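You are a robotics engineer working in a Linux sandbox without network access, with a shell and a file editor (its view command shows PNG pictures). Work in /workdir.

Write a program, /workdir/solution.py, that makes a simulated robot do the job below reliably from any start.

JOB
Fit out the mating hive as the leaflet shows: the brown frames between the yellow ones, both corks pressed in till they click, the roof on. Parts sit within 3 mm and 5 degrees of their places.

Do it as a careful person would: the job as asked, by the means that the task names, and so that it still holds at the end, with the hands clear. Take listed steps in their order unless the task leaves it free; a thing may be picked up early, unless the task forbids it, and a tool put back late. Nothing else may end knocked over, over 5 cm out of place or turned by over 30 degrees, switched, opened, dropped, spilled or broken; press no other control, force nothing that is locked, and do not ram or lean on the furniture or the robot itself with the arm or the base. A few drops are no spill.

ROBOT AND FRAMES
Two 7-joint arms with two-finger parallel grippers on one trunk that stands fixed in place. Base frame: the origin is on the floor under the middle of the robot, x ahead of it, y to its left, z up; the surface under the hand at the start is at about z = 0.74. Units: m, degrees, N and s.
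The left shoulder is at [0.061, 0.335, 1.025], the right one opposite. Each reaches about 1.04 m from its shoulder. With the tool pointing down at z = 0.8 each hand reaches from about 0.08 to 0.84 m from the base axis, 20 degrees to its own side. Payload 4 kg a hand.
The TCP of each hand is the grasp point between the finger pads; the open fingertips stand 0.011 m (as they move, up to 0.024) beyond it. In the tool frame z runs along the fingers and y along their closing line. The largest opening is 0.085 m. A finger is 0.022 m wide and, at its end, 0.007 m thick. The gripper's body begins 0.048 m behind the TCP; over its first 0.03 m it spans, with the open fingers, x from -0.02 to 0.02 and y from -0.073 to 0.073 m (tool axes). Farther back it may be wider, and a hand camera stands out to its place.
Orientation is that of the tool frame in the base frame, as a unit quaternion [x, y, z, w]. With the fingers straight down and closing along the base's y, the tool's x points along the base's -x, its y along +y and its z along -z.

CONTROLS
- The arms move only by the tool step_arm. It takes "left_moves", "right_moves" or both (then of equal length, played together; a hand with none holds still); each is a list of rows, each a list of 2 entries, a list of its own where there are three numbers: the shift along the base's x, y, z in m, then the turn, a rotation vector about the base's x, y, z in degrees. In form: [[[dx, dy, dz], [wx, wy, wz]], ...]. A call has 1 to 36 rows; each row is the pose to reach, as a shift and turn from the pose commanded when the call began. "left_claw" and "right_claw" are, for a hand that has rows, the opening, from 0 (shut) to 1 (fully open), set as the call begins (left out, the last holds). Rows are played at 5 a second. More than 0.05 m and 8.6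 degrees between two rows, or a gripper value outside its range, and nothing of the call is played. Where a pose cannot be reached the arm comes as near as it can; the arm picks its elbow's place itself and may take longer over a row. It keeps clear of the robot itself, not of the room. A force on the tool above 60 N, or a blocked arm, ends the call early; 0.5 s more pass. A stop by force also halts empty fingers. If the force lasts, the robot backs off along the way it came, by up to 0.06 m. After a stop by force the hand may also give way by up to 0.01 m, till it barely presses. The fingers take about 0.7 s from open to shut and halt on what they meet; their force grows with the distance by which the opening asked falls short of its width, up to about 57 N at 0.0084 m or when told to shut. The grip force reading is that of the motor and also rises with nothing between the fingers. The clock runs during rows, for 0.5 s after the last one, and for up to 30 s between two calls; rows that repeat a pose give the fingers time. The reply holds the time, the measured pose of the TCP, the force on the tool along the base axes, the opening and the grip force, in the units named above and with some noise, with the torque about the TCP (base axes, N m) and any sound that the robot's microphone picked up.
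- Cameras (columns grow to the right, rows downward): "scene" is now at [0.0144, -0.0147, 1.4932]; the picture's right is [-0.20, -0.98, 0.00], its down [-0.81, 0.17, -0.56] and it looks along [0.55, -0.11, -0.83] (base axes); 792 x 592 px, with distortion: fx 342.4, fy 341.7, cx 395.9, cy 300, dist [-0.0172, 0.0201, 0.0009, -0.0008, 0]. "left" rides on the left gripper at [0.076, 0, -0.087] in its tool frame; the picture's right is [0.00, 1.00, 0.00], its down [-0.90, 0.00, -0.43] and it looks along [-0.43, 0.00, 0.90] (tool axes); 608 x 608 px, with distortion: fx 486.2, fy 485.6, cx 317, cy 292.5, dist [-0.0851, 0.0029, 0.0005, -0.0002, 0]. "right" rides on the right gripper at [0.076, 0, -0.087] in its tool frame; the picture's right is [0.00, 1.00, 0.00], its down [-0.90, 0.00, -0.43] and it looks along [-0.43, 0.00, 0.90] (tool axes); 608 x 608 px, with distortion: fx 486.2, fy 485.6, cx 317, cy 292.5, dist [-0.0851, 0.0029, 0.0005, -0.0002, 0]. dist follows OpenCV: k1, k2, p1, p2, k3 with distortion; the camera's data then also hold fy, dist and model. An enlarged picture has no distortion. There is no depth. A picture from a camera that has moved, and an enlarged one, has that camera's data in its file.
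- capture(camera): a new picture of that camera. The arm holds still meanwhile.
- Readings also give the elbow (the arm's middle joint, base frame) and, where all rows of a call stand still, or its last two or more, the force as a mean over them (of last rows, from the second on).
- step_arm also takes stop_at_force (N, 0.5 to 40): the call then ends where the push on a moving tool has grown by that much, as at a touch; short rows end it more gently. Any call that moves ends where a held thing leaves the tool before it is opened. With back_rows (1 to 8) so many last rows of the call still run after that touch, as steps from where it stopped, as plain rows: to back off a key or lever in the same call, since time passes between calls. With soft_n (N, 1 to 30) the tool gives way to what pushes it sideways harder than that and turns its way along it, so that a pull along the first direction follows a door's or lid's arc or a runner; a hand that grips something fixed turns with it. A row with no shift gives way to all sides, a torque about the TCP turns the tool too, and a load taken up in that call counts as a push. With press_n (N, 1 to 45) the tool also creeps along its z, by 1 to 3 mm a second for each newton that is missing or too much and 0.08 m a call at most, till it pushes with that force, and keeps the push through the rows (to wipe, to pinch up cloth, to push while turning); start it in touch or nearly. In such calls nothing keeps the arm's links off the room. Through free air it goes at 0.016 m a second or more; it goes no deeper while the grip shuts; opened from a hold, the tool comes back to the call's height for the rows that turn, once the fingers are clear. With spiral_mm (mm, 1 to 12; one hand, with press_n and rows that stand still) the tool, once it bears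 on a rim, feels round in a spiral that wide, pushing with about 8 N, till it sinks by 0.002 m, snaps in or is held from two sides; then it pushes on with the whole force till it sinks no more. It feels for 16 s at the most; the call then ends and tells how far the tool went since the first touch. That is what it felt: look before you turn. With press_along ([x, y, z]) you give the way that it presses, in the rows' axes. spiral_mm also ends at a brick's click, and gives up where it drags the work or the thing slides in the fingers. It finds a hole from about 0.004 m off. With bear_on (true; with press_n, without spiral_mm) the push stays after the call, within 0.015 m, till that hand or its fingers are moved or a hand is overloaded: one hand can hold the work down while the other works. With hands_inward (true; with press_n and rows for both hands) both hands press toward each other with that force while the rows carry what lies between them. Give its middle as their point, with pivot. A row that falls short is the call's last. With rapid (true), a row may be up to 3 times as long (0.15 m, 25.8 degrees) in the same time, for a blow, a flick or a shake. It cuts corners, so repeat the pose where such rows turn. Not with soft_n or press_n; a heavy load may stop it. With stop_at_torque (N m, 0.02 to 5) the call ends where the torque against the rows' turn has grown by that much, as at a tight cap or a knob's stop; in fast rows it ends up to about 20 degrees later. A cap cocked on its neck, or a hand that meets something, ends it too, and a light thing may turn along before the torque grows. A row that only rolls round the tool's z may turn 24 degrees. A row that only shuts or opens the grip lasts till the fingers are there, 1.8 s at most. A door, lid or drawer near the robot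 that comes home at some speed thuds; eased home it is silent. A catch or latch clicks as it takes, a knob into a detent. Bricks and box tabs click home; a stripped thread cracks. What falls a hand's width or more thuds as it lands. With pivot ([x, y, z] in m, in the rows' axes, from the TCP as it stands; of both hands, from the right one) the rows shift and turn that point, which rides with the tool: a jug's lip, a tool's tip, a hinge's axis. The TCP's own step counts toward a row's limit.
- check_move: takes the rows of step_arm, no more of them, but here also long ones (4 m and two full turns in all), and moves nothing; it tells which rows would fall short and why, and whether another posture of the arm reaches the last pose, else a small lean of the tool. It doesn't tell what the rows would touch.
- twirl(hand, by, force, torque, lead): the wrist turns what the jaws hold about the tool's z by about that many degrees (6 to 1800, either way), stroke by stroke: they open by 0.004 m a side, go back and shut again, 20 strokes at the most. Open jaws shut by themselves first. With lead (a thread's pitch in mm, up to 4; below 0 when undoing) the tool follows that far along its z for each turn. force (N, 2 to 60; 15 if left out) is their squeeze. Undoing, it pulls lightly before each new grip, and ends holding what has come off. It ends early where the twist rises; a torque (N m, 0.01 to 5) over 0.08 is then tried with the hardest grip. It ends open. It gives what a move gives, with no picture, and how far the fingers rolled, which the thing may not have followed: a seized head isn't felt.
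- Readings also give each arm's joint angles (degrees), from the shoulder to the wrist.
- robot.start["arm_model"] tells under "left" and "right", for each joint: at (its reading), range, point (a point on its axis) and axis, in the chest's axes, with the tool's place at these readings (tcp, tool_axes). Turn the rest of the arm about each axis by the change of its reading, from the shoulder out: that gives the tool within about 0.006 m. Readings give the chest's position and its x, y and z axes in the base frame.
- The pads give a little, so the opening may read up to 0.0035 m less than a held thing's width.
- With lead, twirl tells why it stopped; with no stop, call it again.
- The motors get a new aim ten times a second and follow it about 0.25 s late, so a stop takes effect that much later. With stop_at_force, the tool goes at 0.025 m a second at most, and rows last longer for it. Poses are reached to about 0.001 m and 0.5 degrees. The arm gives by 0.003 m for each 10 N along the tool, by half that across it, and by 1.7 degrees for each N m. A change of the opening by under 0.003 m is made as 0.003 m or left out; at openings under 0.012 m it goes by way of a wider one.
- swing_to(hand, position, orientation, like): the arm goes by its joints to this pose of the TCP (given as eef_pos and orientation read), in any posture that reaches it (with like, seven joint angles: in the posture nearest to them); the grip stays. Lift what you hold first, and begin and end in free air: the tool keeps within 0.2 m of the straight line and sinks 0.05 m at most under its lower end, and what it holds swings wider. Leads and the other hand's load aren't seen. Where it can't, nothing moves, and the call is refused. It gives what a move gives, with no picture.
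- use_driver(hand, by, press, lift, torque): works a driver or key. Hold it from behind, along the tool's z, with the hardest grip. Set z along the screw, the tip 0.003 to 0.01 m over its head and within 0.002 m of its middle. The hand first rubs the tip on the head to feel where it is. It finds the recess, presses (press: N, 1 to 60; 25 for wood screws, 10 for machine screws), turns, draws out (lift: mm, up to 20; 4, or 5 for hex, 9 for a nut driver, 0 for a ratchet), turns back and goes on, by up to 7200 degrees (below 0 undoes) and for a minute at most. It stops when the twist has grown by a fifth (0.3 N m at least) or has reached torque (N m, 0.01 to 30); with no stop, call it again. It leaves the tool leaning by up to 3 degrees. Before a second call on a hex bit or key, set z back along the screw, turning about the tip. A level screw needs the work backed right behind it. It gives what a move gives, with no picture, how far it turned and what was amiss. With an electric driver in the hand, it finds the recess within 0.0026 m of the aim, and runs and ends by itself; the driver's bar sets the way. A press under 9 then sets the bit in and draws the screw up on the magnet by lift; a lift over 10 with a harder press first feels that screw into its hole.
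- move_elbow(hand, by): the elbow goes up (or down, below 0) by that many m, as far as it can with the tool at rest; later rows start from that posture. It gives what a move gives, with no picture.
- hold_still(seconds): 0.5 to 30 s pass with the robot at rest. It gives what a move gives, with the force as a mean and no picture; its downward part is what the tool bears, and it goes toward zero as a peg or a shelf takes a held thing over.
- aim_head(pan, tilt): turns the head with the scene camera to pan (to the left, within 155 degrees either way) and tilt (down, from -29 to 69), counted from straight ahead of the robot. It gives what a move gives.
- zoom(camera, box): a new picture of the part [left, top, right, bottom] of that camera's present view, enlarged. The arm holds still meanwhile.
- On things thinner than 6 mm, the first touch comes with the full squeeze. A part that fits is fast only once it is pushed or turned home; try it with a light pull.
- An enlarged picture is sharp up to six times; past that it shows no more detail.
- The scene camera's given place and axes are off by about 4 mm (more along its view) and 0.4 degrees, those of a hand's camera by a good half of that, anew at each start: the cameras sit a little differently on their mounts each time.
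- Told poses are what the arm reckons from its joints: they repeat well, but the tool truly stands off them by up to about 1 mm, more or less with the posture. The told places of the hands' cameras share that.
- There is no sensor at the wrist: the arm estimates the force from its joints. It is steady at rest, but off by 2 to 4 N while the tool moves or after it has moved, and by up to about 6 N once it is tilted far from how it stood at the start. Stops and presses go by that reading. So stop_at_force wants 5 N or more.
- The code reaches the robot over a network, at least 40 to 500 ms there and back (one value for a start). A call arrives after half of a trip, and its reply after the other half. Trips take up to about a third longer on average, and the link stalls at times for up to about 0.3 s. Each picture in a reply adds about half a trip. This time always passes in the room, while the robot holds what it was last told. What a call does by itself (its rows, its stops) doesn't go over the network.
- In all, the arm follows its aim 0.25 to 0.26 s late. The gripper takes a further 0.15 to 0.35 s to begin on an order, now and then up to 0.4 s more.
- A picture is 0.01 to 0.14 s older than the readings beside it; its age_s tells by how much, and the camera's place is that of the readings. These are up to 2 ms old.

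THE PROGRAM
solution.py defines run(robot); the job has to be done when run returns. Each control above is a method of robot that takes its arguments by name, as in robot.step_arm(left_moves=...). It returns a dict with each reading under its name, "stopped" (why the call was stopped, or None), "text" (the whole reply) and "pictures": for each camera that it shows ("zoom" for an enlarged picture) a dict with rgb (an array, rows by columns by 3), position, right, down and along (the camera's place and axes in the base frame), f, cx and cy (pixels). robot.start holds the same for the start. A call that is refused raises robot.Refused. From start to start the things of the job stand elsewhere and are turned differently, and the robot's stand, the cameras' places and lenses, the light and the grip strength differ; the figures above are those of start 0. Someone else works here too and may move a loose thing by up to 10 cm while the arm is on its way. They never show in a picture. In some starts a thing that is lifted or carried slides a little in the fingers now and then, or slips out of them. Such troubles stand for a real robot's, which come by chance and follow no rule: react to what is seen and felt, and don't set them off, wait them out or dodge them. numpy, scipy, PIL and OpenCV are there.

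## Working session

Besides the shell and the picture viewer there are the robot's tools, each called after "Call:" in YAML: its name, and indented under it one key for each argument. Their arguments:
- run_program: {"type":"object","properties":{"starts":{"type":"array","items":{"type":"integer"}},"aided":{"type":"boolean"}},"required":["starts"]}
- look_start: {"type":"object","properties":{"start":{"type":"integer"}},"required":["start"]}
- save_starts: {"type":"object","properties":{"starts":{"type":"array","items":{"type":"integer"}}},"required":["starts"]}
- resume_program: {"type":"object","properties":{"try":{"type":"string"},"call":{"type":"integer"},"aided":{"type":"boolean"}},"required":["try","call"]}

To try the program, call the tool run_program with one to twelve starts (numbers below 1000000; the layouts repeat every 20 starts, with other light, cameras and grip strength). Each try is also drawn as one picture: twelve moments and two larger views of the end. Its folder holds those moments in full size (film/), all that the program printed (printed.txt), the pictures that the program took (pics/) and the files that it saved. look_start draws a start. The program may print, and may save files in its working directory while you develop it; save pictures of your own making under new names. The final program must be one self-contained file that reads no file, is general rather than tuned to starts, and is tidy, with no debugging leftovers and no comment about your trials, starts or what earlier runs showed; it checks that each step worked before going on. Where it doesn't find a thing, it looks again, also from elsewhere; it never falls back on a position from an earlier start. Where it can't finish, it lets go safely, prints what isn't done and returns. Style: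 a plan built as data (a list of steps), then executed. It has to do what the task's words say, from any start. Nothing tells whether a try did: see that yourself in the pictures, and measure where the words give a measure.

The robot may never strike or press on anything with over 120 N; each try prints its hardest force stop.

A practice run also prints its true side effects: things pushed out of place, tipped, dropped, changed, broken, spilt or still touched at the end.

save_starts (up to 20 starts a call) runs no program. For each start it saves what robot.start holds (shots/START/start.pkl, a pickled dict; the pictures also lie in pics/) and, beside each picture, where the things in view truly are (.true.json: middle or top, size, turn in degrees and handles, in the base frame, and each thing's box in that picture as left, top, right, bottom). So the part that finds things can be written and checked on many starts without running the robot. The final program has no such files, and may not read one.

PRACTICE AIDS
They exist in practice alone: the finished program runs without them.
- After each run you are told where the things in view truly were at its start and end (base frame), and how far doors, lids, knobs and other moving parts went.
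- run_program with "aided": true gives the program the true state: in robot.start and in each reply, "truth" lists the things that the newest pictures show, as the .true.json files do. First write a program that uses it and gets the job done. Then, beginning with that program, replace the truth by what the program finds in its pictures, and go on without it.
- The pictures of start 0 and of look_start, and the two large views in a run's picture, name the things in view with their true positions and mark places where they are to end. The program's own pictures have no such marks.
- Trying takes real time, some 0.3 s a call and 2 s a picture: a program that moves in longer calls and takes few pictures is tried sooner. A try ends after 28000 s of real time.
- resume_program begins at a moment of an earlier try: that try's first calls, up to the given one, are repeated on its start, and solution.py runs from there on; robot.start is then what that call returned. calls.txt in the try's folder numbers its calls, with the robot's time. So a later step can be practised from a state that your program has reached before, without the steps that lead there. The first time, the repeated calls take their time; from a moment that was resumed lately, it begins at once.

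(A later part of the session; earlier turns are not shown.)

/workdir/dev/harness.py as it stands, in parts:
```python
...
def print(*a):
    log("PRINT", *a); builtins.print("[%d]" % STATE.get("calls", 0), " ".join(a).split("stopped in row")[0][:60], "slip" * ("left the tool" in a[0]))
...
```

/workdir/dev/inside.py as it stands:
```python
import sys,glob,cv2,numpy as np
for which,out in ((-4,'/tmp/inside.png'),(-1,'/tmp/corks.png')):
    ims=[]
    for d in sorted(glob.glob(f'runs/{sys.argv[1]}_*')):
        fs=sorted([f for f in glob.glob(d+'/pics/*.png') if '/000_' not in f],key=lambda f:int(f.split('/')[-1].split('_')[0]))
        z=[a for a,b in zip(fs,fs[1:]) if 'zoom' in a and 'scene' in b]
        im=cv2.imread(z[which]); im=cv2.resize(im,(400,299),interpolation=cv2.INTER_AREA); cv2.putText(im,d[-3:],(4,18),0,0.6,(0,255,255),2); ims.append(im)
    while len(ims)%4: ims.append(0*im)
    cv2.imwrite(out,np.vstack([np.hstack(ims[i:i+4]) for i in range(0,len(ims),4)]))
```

Call:
run_program:
  starts: [424,425,426,427,428,429,430,431,432,433,434,435]

```text
start 424: the program ran to its end; ended at 922 s after 488 calls; force stops 0; side effects: none; picture: runs/033_start424/film.png
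truly, at the start (base frame, m): mating hive middle [0.516, 0.011, 0.802], turned -92.0 degrees; foundation frame middle [0.624, 0.28, 0.811], turned -105.0 degrees; comb frame middle [0.649, 0.377, 0.811], turned -105.0 degrees; comb frame middle [0.637, 0.329, 0.811], turned -105.0 degrees; foundation frame middle [0.611, 0.232, 0.811], turned -105.0 degrees; queen grid middle [0.601, 0.192, 0.807], turned -105.0 degrees; syrup feeder middle [0.408, 0.301, 0.79], turned -9.0 degrees; feeder float middle [0.375, 0.404, 0.791], turned -83.0 degrees; entrance gate middle [0.343, 0.069, 0.745], turned -99.0 degrees; crown board middle [0.6, -0.387, 0.752], turned -90.0 degrees; hive roof middle [0.401, -0.297, 0.781], turned -98.0 degrees; feed hole cork middle [0.342, -0.027, 0.751], turned 35.0 degrees; feed hole cork middle [0.341, -0.108, 0.751], turned 119.0 degrees; frame holder middle [0.626, 0.29, 0.802], turned -105.0 degrees; gate rest middle [0.36, 0.165, 0.753], turned -90.0 degrees
truly, at the end (base frame, m): mating hive middle [0.516, 0.011, 0.802], turned -92.0 degrees; entrance gate middle [0.449, 0.042, 0.783], turned -92.0 degrees; crown board middle [0.533, 0.01, 0.876], turned -92.0 degrees; hive roof middle [0.533, 0.01, 0.895], turned -91.0 degrees; feed hole cork middle [0.53, -0.069, 0.876], turned 143.0 degrees; feed hole cork middle [0.535, 0.089, 0.876], turned 13.0 degrees
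crown board: the right hand did not get where it should (stopped in row 1 (right hand): the held thing left the tool; the commanded pose is now the measured one)
The hive is fitted out.

start 425: the program ran to its end; ended at 1055 s after 549 calls; force stops 0; side effects: none; picture: runs/033_start425/film.png
truly, at the start (base frame, m): mating hive middle [0.557, 0.032, 0.802], turned -98.0 degrees; foundation frame middle [0.585, 0.351, 0.811], turned -90.0 degrees; comb frame middle [0.585, 0.451, 0.811], turned -90.0 degrees; comb frame middle [0.585, 0.401, 0.811], turned -90.0 degrees; foundation frame middle [0.585, 0.301, 0.811], turned -90.0 degrees; queen grid middle [0.585, 0.259, 0.807], turned -90.0 degrees; syrup feeder middle [0.42, 0.408, 0.79], turned 97.0 degrees; feeder float middle [0.713, 0.208, 0.791], turned 166.0 degrees; entrance gate middle [0.31, 0.216, 0.745], turned -146.0 degrees; crown board middle [0.639, -0.245, 0.752], turned 72.0 degrees; hive roof middle [0.42, -0.305, 0.781], turned -89.0 degrees; feed hole cork middle [0.339, 0.107, 0.751], turned -113.0 degrees; feed hole cork middle [0.408, 0.029, 0.751], turned -128.0 degrees; frame holder middle [0.585, 0.361, 0.802], turned -90.0 degrees; gate rest middle [0.41, 0.215, 0.753], turned -90.0 degrees
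truly, at the end (base frame, m): mating hive middle [0.557, 0.032, 0.802], turned -98.0 degrees; entrance gate middle [0.494, 0.071, 0.783], turned -98.0 degrees; crown board middle [0.573, 0.029, 0.876], turned 82.0 degrees; hive roof middle [0.574, 0.03, 0.895], turned -98.0 degrees; feed hole cork middle [0.584, 0.107, 0.876], turned 28.0 degrees; feed hole cork middle [0.562, -0.049, 0.876], turned -47.0 degrees
first yellow frame: the left hand did not get where it should (stopped in row 8 (left hand): the held thing left the tool; the commanded pose is now the measured one)
first yellow frame: the right hand did not get where it should (out of reach)
first yellow frame: the right hand did not get where it should (out of reach)
first yellow frame: the right hand did not get where it should (out of reach)
The hive is fitted out.

start 426: the program ran to its end; ended at 1063 s after 521 calls; force stops 0; side effects: none; picture: runs/033_start426/film.png
truly, at the start (base frame, m): mating hive middle [0.482, -0.115, 0.802], turned -92.0 degrees; foundation frame middle [0.601, 0.194, 0.811], turned -117.0 degrees; comb frame middle [0.646, 0.283, 0.811], turned -117.0 degrees; comb frame middle [0.623, 0.238, 0.811], turned -117.0 degrees; foundation frame middle [0.578, 0.149, 0.811], turned -117.0 degrees; queen grid middle [0.559, 0.112, 0.807], turned -117.0 degrees; syrup feeder middle [0.402, 0.257, 0.79], turned 176.0 degrees; feeder float middle [0.308, -0.024, 0.791], turned 124.0 degrees; entrance gate middle [0.329, 0.158, 0.745], turned -81.0 degrees; crown board middle [0.731, -0.439, 0.752], turned 2.0 degrees; hive roof middle [0.403, -0.413, 0.781], turned -78.0 degrees; feed hole cork middle [0.327, -0.155, 0.751], turned -113.0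 degrees; feed hole cork middle [0.322, -0.215, 0.751], turned 134.0 degrees; gate rest middle [0.36, 0.065, 0.753], turned -90.0 degrees; frame holder middle [0.605, 0.203, 0.802], turned -117.0 degrees
truly, at the end (base frame, m): mating hive middle [0.482, -0.114, 0.802], turned -92.0 degrees; entrance gate middle [0.415, -0.082, 0.783], turned -92.0 degrees; crown board middle [0.499, -0.115, 0.876], turned 88.0 degrees; hive roof middle [0.499, -0.115, 0.895], turned 88.0 degrees; feed hole cork middle [0.502, -0.036, 0.876], turned -118.0 degrees
float: the feeder has shifted
The hive is fitted out.

start 427: the program ran to its end; ended at 1341 s after 575 calls; force stops 0; side effects: none; picture: runs/033_start427/film.png
truly, at the start (base frame, m): mating hive middle [0.506, -0.144, 0.802], turned -89.0 degrees; foundation frame middle [0.621, 0.143, 0.811], turned -80.0 degrees; comb frame middle [0.604, 0.242, 0.811], turned -80.0 degrees; comb frame middle [0.612, 0.193, 0.811], turned -80.0 degrees; foundation frame middle [0.629, 0.094, 0.811], turned -80.0 degrees; queen grid middle [0.636, 0.053, 0.807], turned -80.0 degrees; syrup feeder middle [0.462, 0.222, 0.79], turned 18.0 degrees; feeder float middle [0.302, 0.188, 0.791], turned 113.0 degrees; entrance gate middle [0.337, 0.302, 0.745], turned 134.0 degrees; crown board middle [0.667, -0.476, 0.752], turned -72.0 degrees; hive roof middle [0.36, -0.441, 0.781], turned -90.0 degrees; feed hole cork middle [0.367, -0.05, 0.751], turned -65.0 degrees; feed hole cork middle [0.365, -0.169, 0.751], turned -86.0 degrees; gate rest middle [0.36, 0.065, 0.753], turned -90.0 degrees; frame holder middle [0.619, 0.153, 0.802], turned -80.0 degrees
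truly, at the end (base frame, m): mating hive middle [0.507, -0.144, 0.802], turned -89.0 degrees; entrance gate middle [0.438, -0.114, 0.783], turned -89.0 degrees; crown board middle [0.524, -0.145, 0.876], turned 91.0 degrees; hive roof middle [0.524, -0.144, 0.895], turned 91.0 degrees; feed hole cork middle [0.525, -0.224, 0.876], turned -153.0 degrees; feed hole cork middle [0.523, -0.066, 0.876], turned -77.0 degrees
entrance gate: the left hand did not get where it should (stopped in row 1 (left hand): the held thing left the tool; the commanded pose is now the measured one)
queen grid: the left hand was stopped on its way up (stopped in row 8 (left hand): the held thing left the tool; the commanded pose is now the measured one)
roof: the roof is not where it was
The hive is fitted out.

start 428: the program ran to its end; ended at 1016 s after 508 calls; force stops 0; side effects: none; picture: runs/033_start428/film.png
truly, at the start (base frame, m): mating hive middle [0.511, -0.135, 0.802], turned -78.0 degrees; foundation frame middle [0.57, 0.157, 0.811], turned -84.0 degrees; comb frame middle [0.56, 0.257, 0.811], turned -84.0 degrees; comb frame middle [0.565, 0.207, 0.811], turned -84.0 degrees; foundation frame middle [0.575, 0.107, 0.811], turned -84.0 degrees; queen grid middle [0.579, 0.066, 0.807], turned -84.0 degrees; syrup feeder middle [0.562, 0.349, 0.79], turned 85.0 degrees; feeder float middle [0.372, 0.39, 0.791], turned -172.0 degrees; entrance gate middle [0.423, 0.249, 0.745], turned -106.0 degrees; crown board middle [0.617, -0.484, 0.752], turned 81.0 degrees; hive roof middle [0.366, -0.465, 0.781], turned 86.0 degrees; feed hole cork middle [0.314, -0.165, 0.751], turned -179.0 degrees; feed hole cork middle [0.34, -0.248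, 0.751], turned 20.0 degrees; frame holder middle [0.569, 0.167, 0.802], turned -84.0 degrees; gate rest middle [0.36, 0.065, 0.753], turned -90.0 degrees
truly, at the end (base frame, m): mating hive middle [0.511, -0.135, 0.802], turned -78.0 degrees; entrance gate middle [0.438, -0.12, 0.783], turned -78.0 degrees; crown board middle [0.528, -0.131, 0.876], turned -78.0 degrees; hive roof middle [0.527, -0.131, 0.895], turned -78.0 degrees; feed hole cork middle [0.511, -0.054, 0.876], turned -37.0 degrees
first yellow frame: the left hand was stopped on its way up (stopped in row 10 (left hand): the held thing left the tool; the commanded pose is now the measured one)
crown board: it lies elsewhere than was thought
The hive is fitted out.

start 429: the program ran to its end; ended at 1012 s after 479 calls; force stops 0; side effects: none; picture: runs/033_start429/film.png
truly, at the start (base frame, m): mating hive middle [0.538, -0.049, 0.802], turned -87.0 degrees; foundation frame middle [0.516, 0.211, 0.811], turned -86.0 degrees; comb frame middle [0.509, 0.311, 0.811], turned -86.0 degrees; comb frame middle [0.512, 0.261, 0.811], turned -86.0 degrees; foundation frame middle [0.519, 0.161, 0.811], turned -86.0 degrees; queen grid middle [0.522, 0.12, 0.807], turned -86.0 degrees; syrup feeder middle [0.346, 0.23, 0.79], turned -32.0 degrees; feeder float middle [0.26, 0.262, 0.791], turned 180.0 degrees; entrance gate middle [0.272, 0.118, 0.745], turned 38.0 degrees; crown board middle [0.606, -0.402, 0.752], turned -105.0 degrees; hive roof middle [0.353, -0.343, 0.781], turned -89.0 degrees; feed hole cork middle [0.395, -0.012, 0.751], turned -85.0 degrees; feed hole cork middle [0.41, -0.111, 0.751], turned -173.0 degrees; frame holder middle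 [0.515, 0.221, 0.802], turned -86.0 degrees; gate rest middle [0.36, 0.115, 0.753], turned -90.0 degrees; leaflet middle [0.799, 0.0, 0.873], turned -78.0 degrees
truly, at the end (base frame, m): mating hive middle [0.538, -0.049, 0.802], turned -87.0 degrees; entrance gate middle [0.468, -0.023, 0.783], turned -87.0 degrees; crown board middle [0.554, -0.049, 0.876], turned 93.0 degrees; hive roof middle [0.554, -0.047, 0.895], turned -87.0 degrees; feed hole cork middle [0.559, -0.127, 0.876], turned -72.0 degrees; feed hole cork middle [0.55, 0.03, 0.876], turned -100.0 degrees
feeder: the right hand was stopped on its way up (stopped in row 7 (right hand): the held thing left the tool; the commanded pose is now the measured one)
The hive is fitted out.

start 430: the program ran to its end; ended at 889 s after 475 calls; force stops 0; side effects: none; picture: runs/033_start430/film.png
truly, at the start (base frame, m): mating hive middle [0.563, -0.069, 0.802], turned -90.0 degrees; foundation frame middle [0.688, 0.199, 0.811], turned -80.0 degrees; comb frame middle [0.671, 0.298, 0.811], turned -80.0 degrees; comb frame middle [0.679, 0.249, 0.811], turned -80.0 degrees; foundation frame middle [0.697, 0.15, 0.811], turned -80.0 degrees; queen grid middle [0.704, 0.109, 0.807], turned -80.0 degrees; syrup feeder middle [0.458, 0.222, 0.79], turned -66.0 degrees; feeder float middle [0.414, 0.03, 0.791], turned -43.0 degrees; entrance gate middle [0.753, -0.08, 0.745], turned 104.0 degrees; crown board middle [0.864, -0.345, 0.752], turned 167.0 degrees; hive roof middle [0.46, -0.351, 0.781], turned -90.0 degrees; feed hole cork middle [0.42, -0.066, 0.751], turned 131.0 degrees; feed hole cork middle [0.403, -0.154, 0.751], turned -99.0 degrees; gate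 rest middle [0.46, 0.115, 0.753], turned -90.0 degrees; frame holder middle [0.686, 0.209, 0.802], turned -80.0 degrees
truly, at the end (base frame, m): mating hive middle [0.563, -0.069, 0.802], turned -90.0 degrees; entrance gate middle [0.495, -0.038, 0.783], turned -90.0 degrees; crown board middle [0.579, -0.068, 0.876], turned -90.0 degrees; hive roof middle [0.579, -0.068, 0.895], turned 90.0 degrees; feed hole cork middle [0.58, 0.011, 0.876], turned 101.0 degrees; feed hole cork middle [0.579, -0.147, 0.876], turned 151.0 degrees
The hive is fitted out.

start 431: the program ran to its end; ended at 1077 s after 515 calls; force stops 0; side effects: none; picture: runs/033_start431/film.png
truly, at the start (base frame, m): mating hive middle [0.427, 0.097, 0.802], turned -89.0 degrees; foundation frame middle [0.533, 0.357, 0.811], turned -100.0 degrees; comb frame middle [0.551, 0.456, 0.811], turned -100.0 degrees; comb frame middle [0.542, 0.407, 0.811], turned -100.0 degrees; foundation frame middle [0.525, 0.308, 0.811], turned -100.0 degrees; queen grid middle [0.517, 0.267, 0.807], turned -100.0 degrees; syrup feeder middle [0.353, 0.568, 0.79], turned -22.0 degrees; feeder float middle [0.278, 0.349, 0.791], turned -41.0 degrees; entrance gate middle [0.277, 0.154, 0.745], turned -125.0 degrees; crown board middle [0.642, -0.149, 0.752], turned -175.0 degrees; hive roof middle [0.314, -0.238, 0.781], turned -95.0 degrees; feed hole cork middle [0.233, 0.07, 0.751], turned -75.0 degrees; feed hole cork middle [0.287, -0.008, 0.751], turned -82.0 degrees; frame holder middle [0.535, 0.367, 0.802], turned -100.0 degrees; gate rest middle [0.31, 0.265, 0.753], turned -90.0 degrees
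truly, at the end (base frame, m): mating hive middle [0.428, 0.098, 0.802], turned -89.0 degrees; entrance gate middle [0.359, 0.127, 0.783], turned -89.0 degrees; hive roof middle [0.444, 0.098, 0.895], turned -89.0 degrees
entrance gate: the right hand did not get where it should (stopped in row 13 (right hand): the held thing left the tool; the commanded pose is now the measured one)
float: the float is not where it was
The hive is fitted out.

start 432: the program ran to its end; ended at 819 s after 457 calls; force stops 0; side effects: none; picture: runs/033_start432/film.png
truly, at the start (base frame, m): mating hive middle [0.587, -0.077, 0.802], turned -85.0 degrees; foundation frame middle [0.692, 0.208, 0.811], turned -70.0 degrees; comb frame middle [0.657, 0.302, 0.811], turned -70.0 degrees; comb frame middle [0.675, 0.255, 0.811], turned -70.0 degrees; foundation frame middle [0.709, 0.161, 0.811], turned -70.0 degrees; queen grid middle [0.723, 0.122, 0.807], turned -70.0 degrees; syrup feeder middle [0.454, 0.215, 0.79], turned -77.0 degrees; feeder float middle [0.42, 0.023, 0.791], turned 24.0 degrees; entrance gate middle [0.441, 0.354, 0.745], turned 8.0 degrees; crown board middle [0.695, -0.421, 0.752], turned 94.0 degrees; hive roof middle [0.496, -0.367, 0.781], turned -92.0 degrees; feed hole cork middle [0.446, -0.047, 0.751], turned 24.0 degrees; feed hole cork middle [0.385, -0.135, 0.751], turned -155.0 degrees; gate rest middle [0.46, 0.115, 0.753], turned -90.0 degrees; frame holder middle [0.688, 0.218, 0.802], turned -70.0 degrees
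truly, at the end (base frame, m): mating hive middle [0.587, -0.077, 0.802], turned -85.0 degrees; entrance gate middle [0.516, -0.053, 0.783], turned -85.0 degrees; crown board middle [0.603, -0.076, 0.876], turned -84.0 degrees; hive roof middle [0.603, -0.075, 0.895], turned 95.0 degrees; feed hole cork middle [0.595, 0.002, 0.876], turned -80.0 degrees
The hive is fitted out.

start 433: the program ran to its end; ended at 848 s after 452 calls; force stops 0; side effects: none; picture: runs/033_start433/film.png
truly, at the start (base frame, m): mating hive middle [0.556, -0.057, 0.802], turned 97.0 degrees; foundation frame middle [0.512, 0.201, 0.811], turned -97.0 degrees; comb frame middle [0.523, 0.3, 0.811], turned -97.0 degrees; comb frame middle [0.518, 0.25, 0.811], turned -97.0 degrees; foundation frame middle [0.506, 0.151, 0.811], turned -97.0 degrees; queen grid middle [0.501, 0.11, 0.807], turned -97.0 degrees; syrup feeder middle [0.346, 0.326, 0.79], turned 51.0 degrees; feeder float middle [0.682, 0.142, 0.791], turned 57.0 degrees; entrance gate middle [0.329, -0.01, 0.745], turned -137.0 degrees; crown board middle [0.612, -0.347, 0.752], turned -72.0 degrees; hive roof middle [0.373, -0.365, 0.781], turned -97.0 degrees; feed hole cork middle [0.4, -0.166, 0.751], turned -79.0 degrees; feed hole cork middle [0.294, -0.166, 0.751], turned 33.0 degrees; frame holder middle [0.513, 0.211, 0.802], turned -97.0 degrees; gate rest middle [0.36, 0.115, 0.753], turned -90.0 degrees
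truly, at the end (base frame, m): mating hive middle [0.556, -0.057, 0.802], turned 97.0 degrees; crown board middle [0.54, -0.059, 0.876], turned -83.0 degrees; hive roof middle [0.54, -0.059, 0.895], turned 97.0 degrees; feed hole cork middle [0.53, 0.019, 0.876], turned -22.0 degrees
second cork: it lies elsewhere than was thought
The hive is fitted out.

start 434: the program ran to its end; ended at 1013 s after 541 calls; force stops 0; side effects: none; picture: runs/033_start434/film.png
truly, at the start (base frame, m): mating hive middle [0.613, -0.093, 0.802], turned -94.0 degrees; foundation frame middle [0.64, 0.215, 0.811], turned -90.0 degrees; comb frame middle [0.64, 0.315, 0.811], turned -90.0 degrees; comb frame middle [0.64, 0.265, 0.811], turned -90.0 degrees; foundation frame middle [0.64, 0.165, 0.811], turned -90.0 degrees; queen grid middle [0.64, 0.123, 0.807], turned -90.0 degrees; syrup feeder middle [0.482, 0.366, 0.79], turned -14.0 degrees; feeder float middle [0.404, 0.289, 0.791], turned -177.0 degrees; entrance gate middle [0.773, 0.137, 0.745], turned -131.0 degrees; crown board middle [0.723, -0.466, 0.752], turned 101.0 degrees; hive roof middle [0.465, -0.365, 0.781], turned -89.0 degrees; feed hole cork middle [0.399, -0.057, 0.751], turned -82.0 degrees; feed hole cork middle [0.479, -0.112, 0.751], turned 113.0 degrees; gate rest middle [0.46, 0.115, 0.753], turned -90.0 degrees; frame holder middle [0.64, 0.225, 0.802], turned -90.0 degrees
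truly, at the end (base frame, m): mating hive middle [0.613, -0.092, 0.802], turned -94.0 degrees; foundation frame middle [0.635, -0.009, 0.811], turned -94.0 degrees; comb frame middle [0.632, -0.045, 0.811], turned -94.0 degrees; comb frame middle [0.63, -0.081, 0.811], turned -94.0 degrees; foundation frame middle [0.627, -0.116, 0.811], turned -94.0 degrees; queen grid middle [0.626, -0.14, 0.807], turned -94.0 degrees; syrup feeder middle [0.625, -0.172, 0.802], turned 85.0 degrees; feeder float middle [0.625, -0.171, 0.807], turned -98.0 degrees; entrance gate middle [0.547, -0.058, 0.783], turned -94.0 degrees; crown board middle [0.63, -0.093, 0.876], turned -94.0 degrees; hive roof middle [0.631, -0.093, 0.895], turned 86.0 degrees; feed hole cork middle [0.636, -0.014, 0.876], turned 164.0 degrees; feed hole cork middle [0.625, -0.172, 0.876], turned -120.0 degrees
first brown frame: the left hand was stopped on its way up (stopped in row 6 (left hand): the held thing left the tool; the commanded pose is now the measured one)
The hive is fitted out.

start 435: the program ran to its end; ended at 861 s after 470 calls; force stops 0; side effects: none; picture: runs/033_start435/film.png
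truly, at the start (base frame, m): mating hive middle [0.489, -0.063, 0.802], turned -96.0 degrees; foundation frame middle [0.571, 0.196, 0.811], turned -82.0 degrees; comb frame middle [0.556, 0.295, 0.811], turned -82.0 degrees; comb frame middle [0.563, 0.245, 0.811], turned -82.0 degrees; foundation frame middle [0.578, 0.146, 0.811], turned -82.0 degrees; queen grid middle [0.584, 0.105, 0.807], turned -82.0 degrees; syrup feeder middle [0.344, 0.237, 0.79], turned -25.0 degrees; feeder float middle [0.518, 0.409, 0.791], turned -111.0 degrees; entrance gate middle [0.302, 0.399, 0.745], turned -69.0 degrees; crown board middle [0.583, -0.384, 0.752], turned -81.0 degrees; hive roof middle [0.309, -0.397, 0.781], turned -86.0 degrees; feed hole cork middle [0.262, -0.073, 0.751], turned 121.0 degrees; feed hole cork middle [0.328, -0.041, 0.751], turned -85.0 degrees; frame holder middle [0.569, 0.206, 0.802], turned -82.0 degrees; gate rest middle [0.31, 0.115, 0.753], turned -90.0 degrees; leaflet middle [0.803, -0.025, 0.873], turned -93.0 degrees
truly, at the end (base frame, m): mating hive middle [0.489, -0.063, 0.802], turned -96.0 degrees; entrance gate middle [0.424, -0.026, 0.783], turned -96.0 degrees; crown board middle [0.505, -0.065, 0.876], turned -96.0 degrees; hive roof middle [0.506, -0.064, 0.895], turned -96.0 degrees; feed hole cork middle [0.497, -0.144, 0.876], turned -75.0 degrees; feed hole cork middle [0.514, 0.014, 0.876], turned -22.0 degrees
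The hive is fitted out.
```

```bash
cd /workdir && export OMP_NUM_THREADS=1 OPENBLAS_NUM_THREADS=1 && cmp solution.py dev/final_032.py && echo same && python3 dev/inside.py 033 2>&1 | tail -20; ls -la /tmp/inside.png /tmp/corks.png
```

```text
same
-rw-r--r-- 1 agent agent 1853689 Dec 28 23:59 /tmp/corks.png
-rw-r--r-- 1 agent agent 1977037 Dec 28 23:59 /tmp/inside.png
```

View /tmp/inside.png

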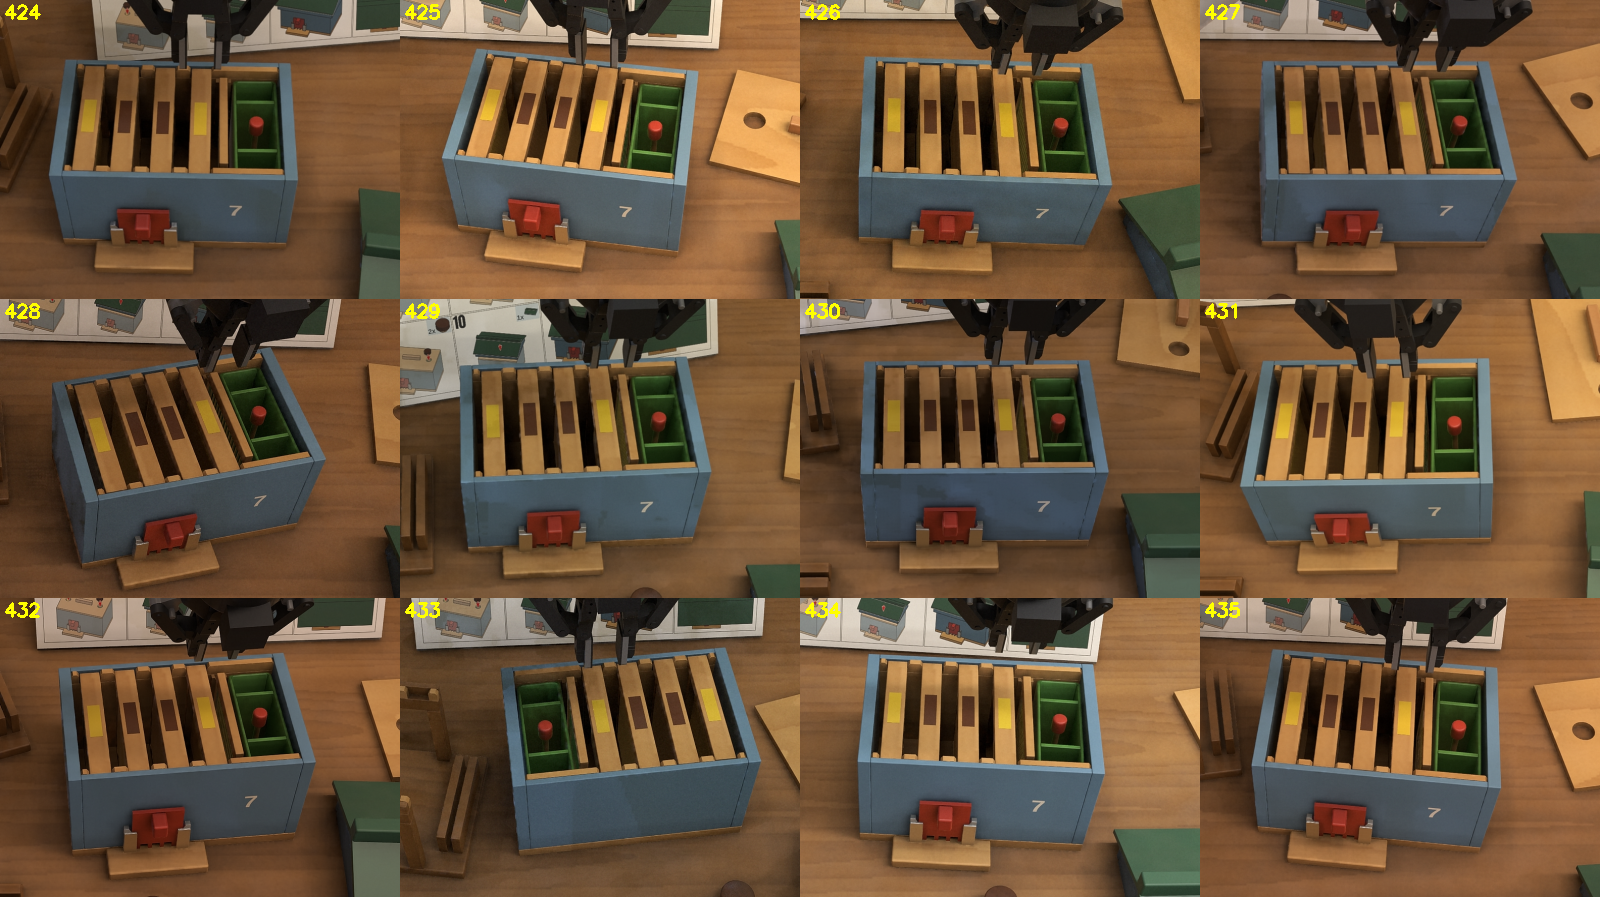

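View /tmp/corks.png

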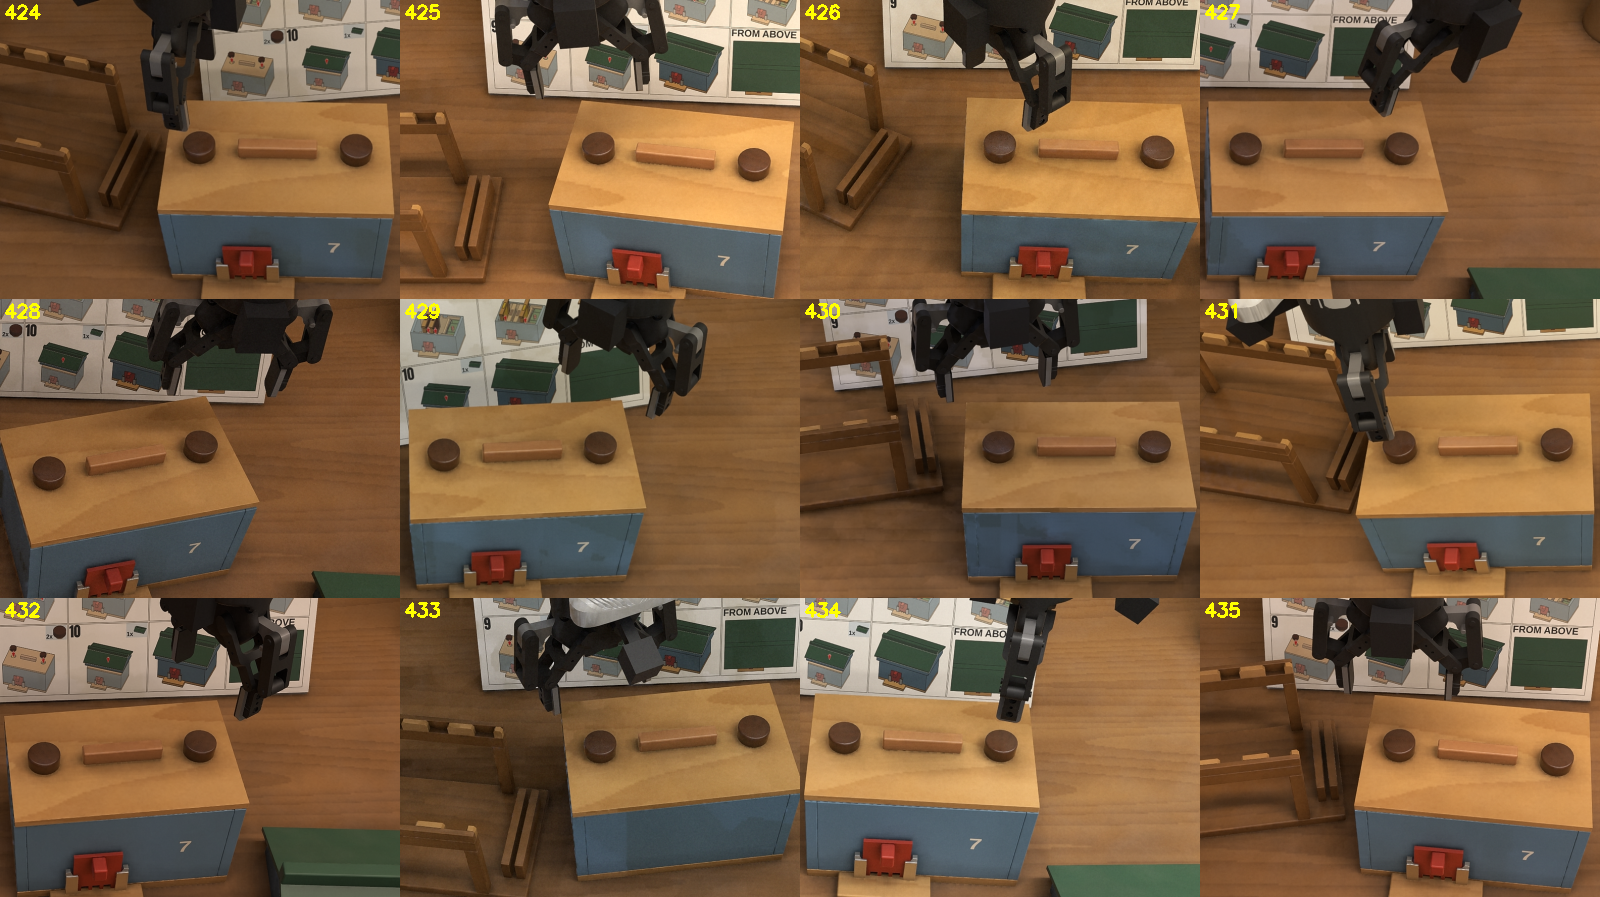

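```bash
cd /workdir && cat dev/inside.py; ls; ls runs 2>/dev/null | tail -5; ls tries 2>/dev/null | tail
```

```text
import sys,glob,cv2,numpy as np
for which,out in ((-4,'/tmp/inside.png'),(-1,'/tmp/corks.png')):
    ims=[]
    for d in sorted(glob.glob(f'runs/{sys.argv[1]}_*')):
        fs=sorted([f for f in glob.glob(d+'/pics/*.png') if '/000_' not in f],key=lambda f:int(f.split('/')[-1].split('_')[0]))
        z=[a for a,b in zip(fs,fs[1:]) if 'zoom' in a and 'scene' in b]
        im=cv2.imread(z[which]); im=cv2.resize(im,(400,299),interpolation=cv2.INTER_AREA); cv2.putText(im,d[-3:],(4,18),0,0.6,(0,255,255),2); ims.append(im)
    while len(ims)%4: ims.append(0*im)
    cv2.imwrite(out,np.vstack([np.hstack(ims[i:i+4]) for i in range(0,len(ims),4)]))
build.sh
dev
geo
pics
runs
shots
solution.py
src
start0
survey
033_start431
033_start432
033_start433
033_start434
033_start435
```

```bash
cd /workdir && ls runs/033_start433 runs/033_start433/film; for d in runs/033_*; do echo "== $d"; cut -c1-220 $d/printed.txt | tail -12; done
```

```text
runs/033_start433:
calls.txt
film
film.png
pics
printed.txt
solution.py

runs/033_start433/film:
00_0s.png
01_39s.png
02_91s.png
03_136s.png
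04_193s.png
05_264s.png
06_350s.png
07_456s.png
08_596s.png
09_682s.png
10_759s.png
11_848s.png
== runs/033_start424
crown board: the right hand did not get where it should (stopped in row 1 (right hand): the held thing left the tool; the commanded pose is now the measured one)
The hive is fitted out.
== runs/033_start425
first yellow frame: the left hand did not get where it should (stopped in row 8 (left hand): the held thing left the tool; the commanded pose is now the measured one)
first yellow frame: the right hand did not get where it should (out of reach)
first yellow frame: the right hand did not get where it should (out of reach)
first yellow frame: the right hand did not get where it should (out of reach)
The hive is fitted out.
== runs/033_start426
float: the feeder has shifted
The hive is fitted out.
== runs/033_start427
entrance gate: the left hand did not get where it should (stopped in row 1 (left hand): the held thing left the tool; the commanded pose is now the measured one)
queen grid: the left hand was stopped on its way up (stopped in row 8 (left hand): the held thing left the tool; the commanded pose is now the measured one)
roof: the roof is not where it was
The hive is fitted out.
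== runs/033_start428
first yellow frame: the left hand was stopped on its way up (stopped in row 10 (left hand): the held thing left the tool; the commanded pose is now the measured one)
crown board: it lies elsewhere than was thought
The hive is fitted out.
== runs/033_start429
feeder: the right hand was stopped on its way up (stopped in row 7 (right hand): the held thing left the tool; the commanded pose is now the measured one)
The hive is fitted out.
== runs/033_start430
The hive is fitted out.
== runs/033_start431
entrance gate: the right hand did not get where it should (stopped in row 13 (right hand): the held thing left the tool; the commanded pose is now the measured one)
float: the float is not where it was
The hive is fitted out.
== runs/033_start432
The hive is fitted out.
== runs/033_start433
second cork: it lies elsewhere than was thought
The hive is fitted out.
== runs/033_start434
first brown frame: the left hand was stopped on its way up (stopped in row 6 (left hand): the held thing left the tool; the commanded pose is now the measured one)
The hive is fitted out.
== runs/033_start435
The hive is fitted out.
```

```bash
cd /workdir && export OMP_NUM_THREADS=1 OPENBLAS_NUM_THREADS=1 && python3 - <<'E'
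import glob,cv2,numpy as np
ims=[]
for d in sorted(glob.glob('runs/033_*')):
    f=sorted(glob.glob(d+'/film/*.png'))[-1]
    im=cv2.imread(f); 
    print(d,f,im.shape)
    im=cv2.resize(im,(480,int(480*im.shape[0]/im.shape[1])),interpolation=cv2.INTER_AREA); cv2.putText(im,d[-3:],(4,18),0,0.6,(0,255,255),2); ims.append(im)
cv2.imwrite('/tmp/ends.png',np.vstack([np.hstack(ims[i:i+4]) for i in range(0,12,4)]))
E
ls runs/033_start433/pics | grep png | head -40 | tr '\n' ' '; head -40 runs/033_start433/calls.txt | cut -c1-150
```

```text
runs/033_start424 runs/033_start424/film/11_922s.png (400, 640, 3)
runs/033_start425 runs/033_start425/film/11_1055s.png (400, 640, 3)
runs/033_start426 runs/033_start426/film/11_1063s.png (400, 640, 3)
runs/033_start427 runs/033_start427/film/11_1341s.png (400, 640, 3)
runs/033_start428 runs/033_start428/film/11_1016s.png (400, 640, 3)
runs/033_start429 runs/033_start429/film/11_1012s.png (400, 640, 3)
runs/033_start430 runs/033_start430/film/11_889s.png (400, 640, 3)
runs/033_start431 runs/033_start431/film/11_1077s.png (400, 640, 3)
runs/033_start432 runs/033_start432/film/11_819s.png (400, 640, 3)
runs/033_start433 runs/033_start433/film/11_848s.png (400, 640, 3)
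runs/033_start434 runs/033_start434/film/11_1013s.png (400, 640, 3)
runs/033_start435 runs/033_start435/film/11_861s.png (400, 640, 3)
000_left.png 000_right.png 000_scene.png 007_scene.png 008_zoom.png 009_zoom.png 010_zoom.png 011_zoom.png 012_zoom.png 013_zoom.png 017_left.png 021_left.png 024_left.png 031_right.png 035_right.png 038_right.png 042_zoom.png 043_zoom.png 045_zoom.png 046_zoom.png 047_zoom.png 048_zoom.png 049_zoom.png 052_scene.png 057_left.png 062_left.png 070_left.png 071_zoom.png 078_left.png 080_right.png 091_right.png 092_zoom.png 096_right.png 097_zoom.png 103_right.png 104_zoom.png 109_scene.png 113_left.png 117_left.png 124_left.png 1 6.7 s swing_to
2 13.5 s swing_to
3 14.7 s aim_head
4 15.8 s hold_still
5 15.8 s capture
6 16.6 s zoom
7 16.8 s zoom
8 16.9 s zoom
9 17.0 s zoom
10 17.1 s zoom
11 17.2 s zoom
12 24.1 s step_arm
13 25.2 s hold_still
14 25.3 s capture
15 28.3 s step_arm
16 29.4 s hold_still
17 29.4 s capture
18 32.5 s step_arm
19 33.5 s hold_still
20 33.6 s capture
21 39.0 s step_arm
22 40.8 s swing_to
23 44.8 s step_arm
24 45.8 s hold_still
25 45.9 s capture
26 48.9 s step_arm
27 50.0 s hold_still
28 50.1 s capture
29 53.1 s step_arm
30 54.2 s hold_still
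31 54.2 s capture
32 59.4 s step_arm
33 64.1 s swing_to
34 64.2 s zoom
35 64.5 s zoom
36 64.6 s zoom
37 64.7 s zoom
38 64.8 s zoom
39 64.9 s zoom
40 65.0 s zoom
```

View /workdir/runs/033_start433/film.png

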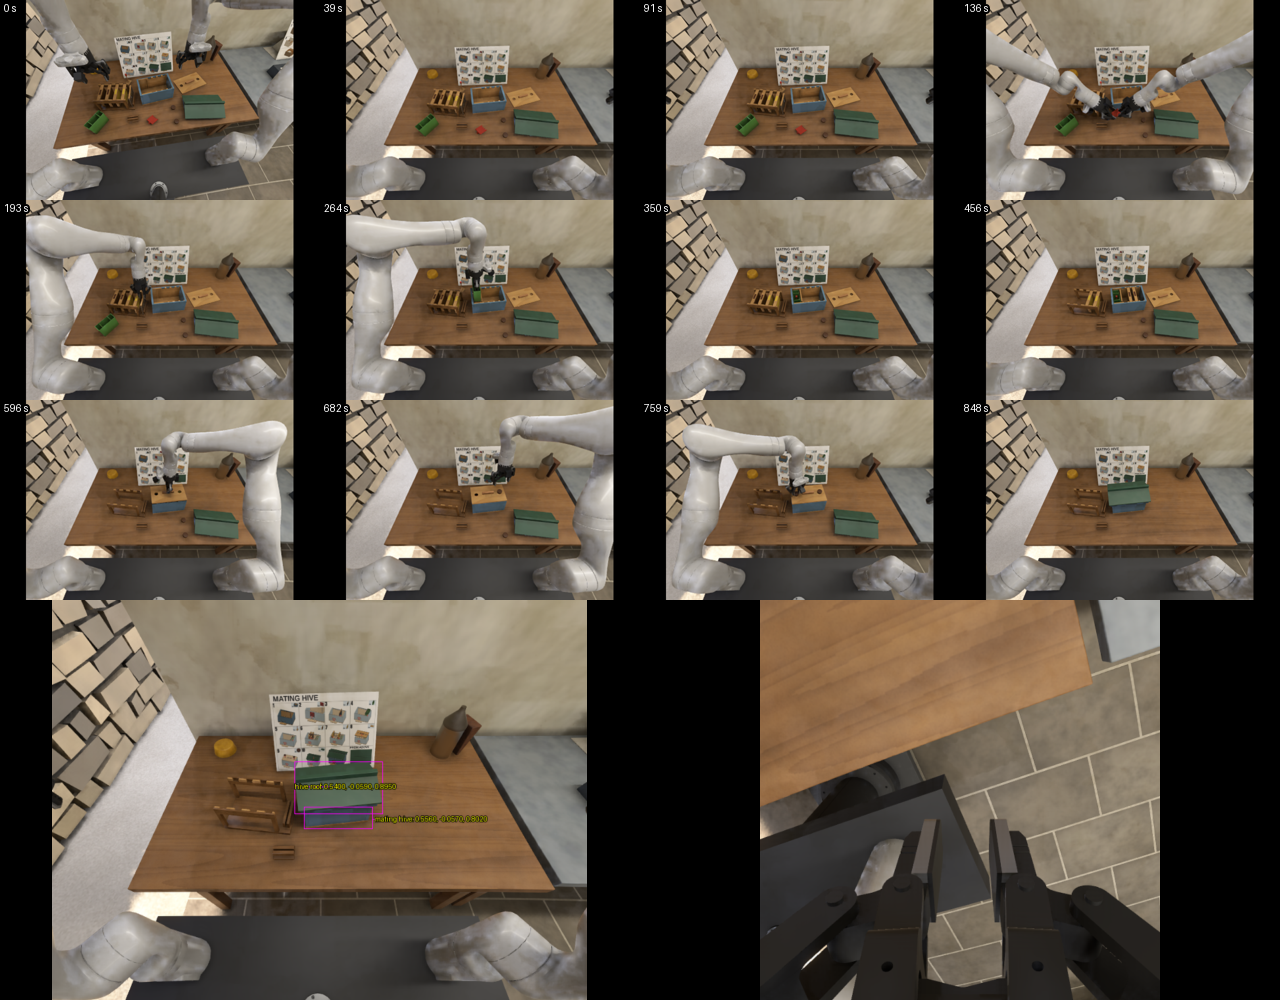

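```bash
cd /workdir && export OMP_NUM_THREADS=1 OPENBLAS_NUM_THREADS=1 && python3 - <<'E'
import glob,cv2,numpy as np
d='runs/033_start433/pics/'
ims=[]
for n in ['078_left','080_right','091_right','092_zoom','096_right','097_zoom','103_right','104_zoom']:
    im=cv2.resize(cv2.imread(d+n+'.png'),(400,400),interpolation=cv2.INTER_AREA); cv2.putText(im,n,(4,18),0,0.6,(0,255,255),2); ims.append(im)
cv2.imwrite('/tmp/g433.png',np.vstack([np.hstack(ims[:4]),np.hstack(ims[4:])]))
E
```

```text
(no output)
```

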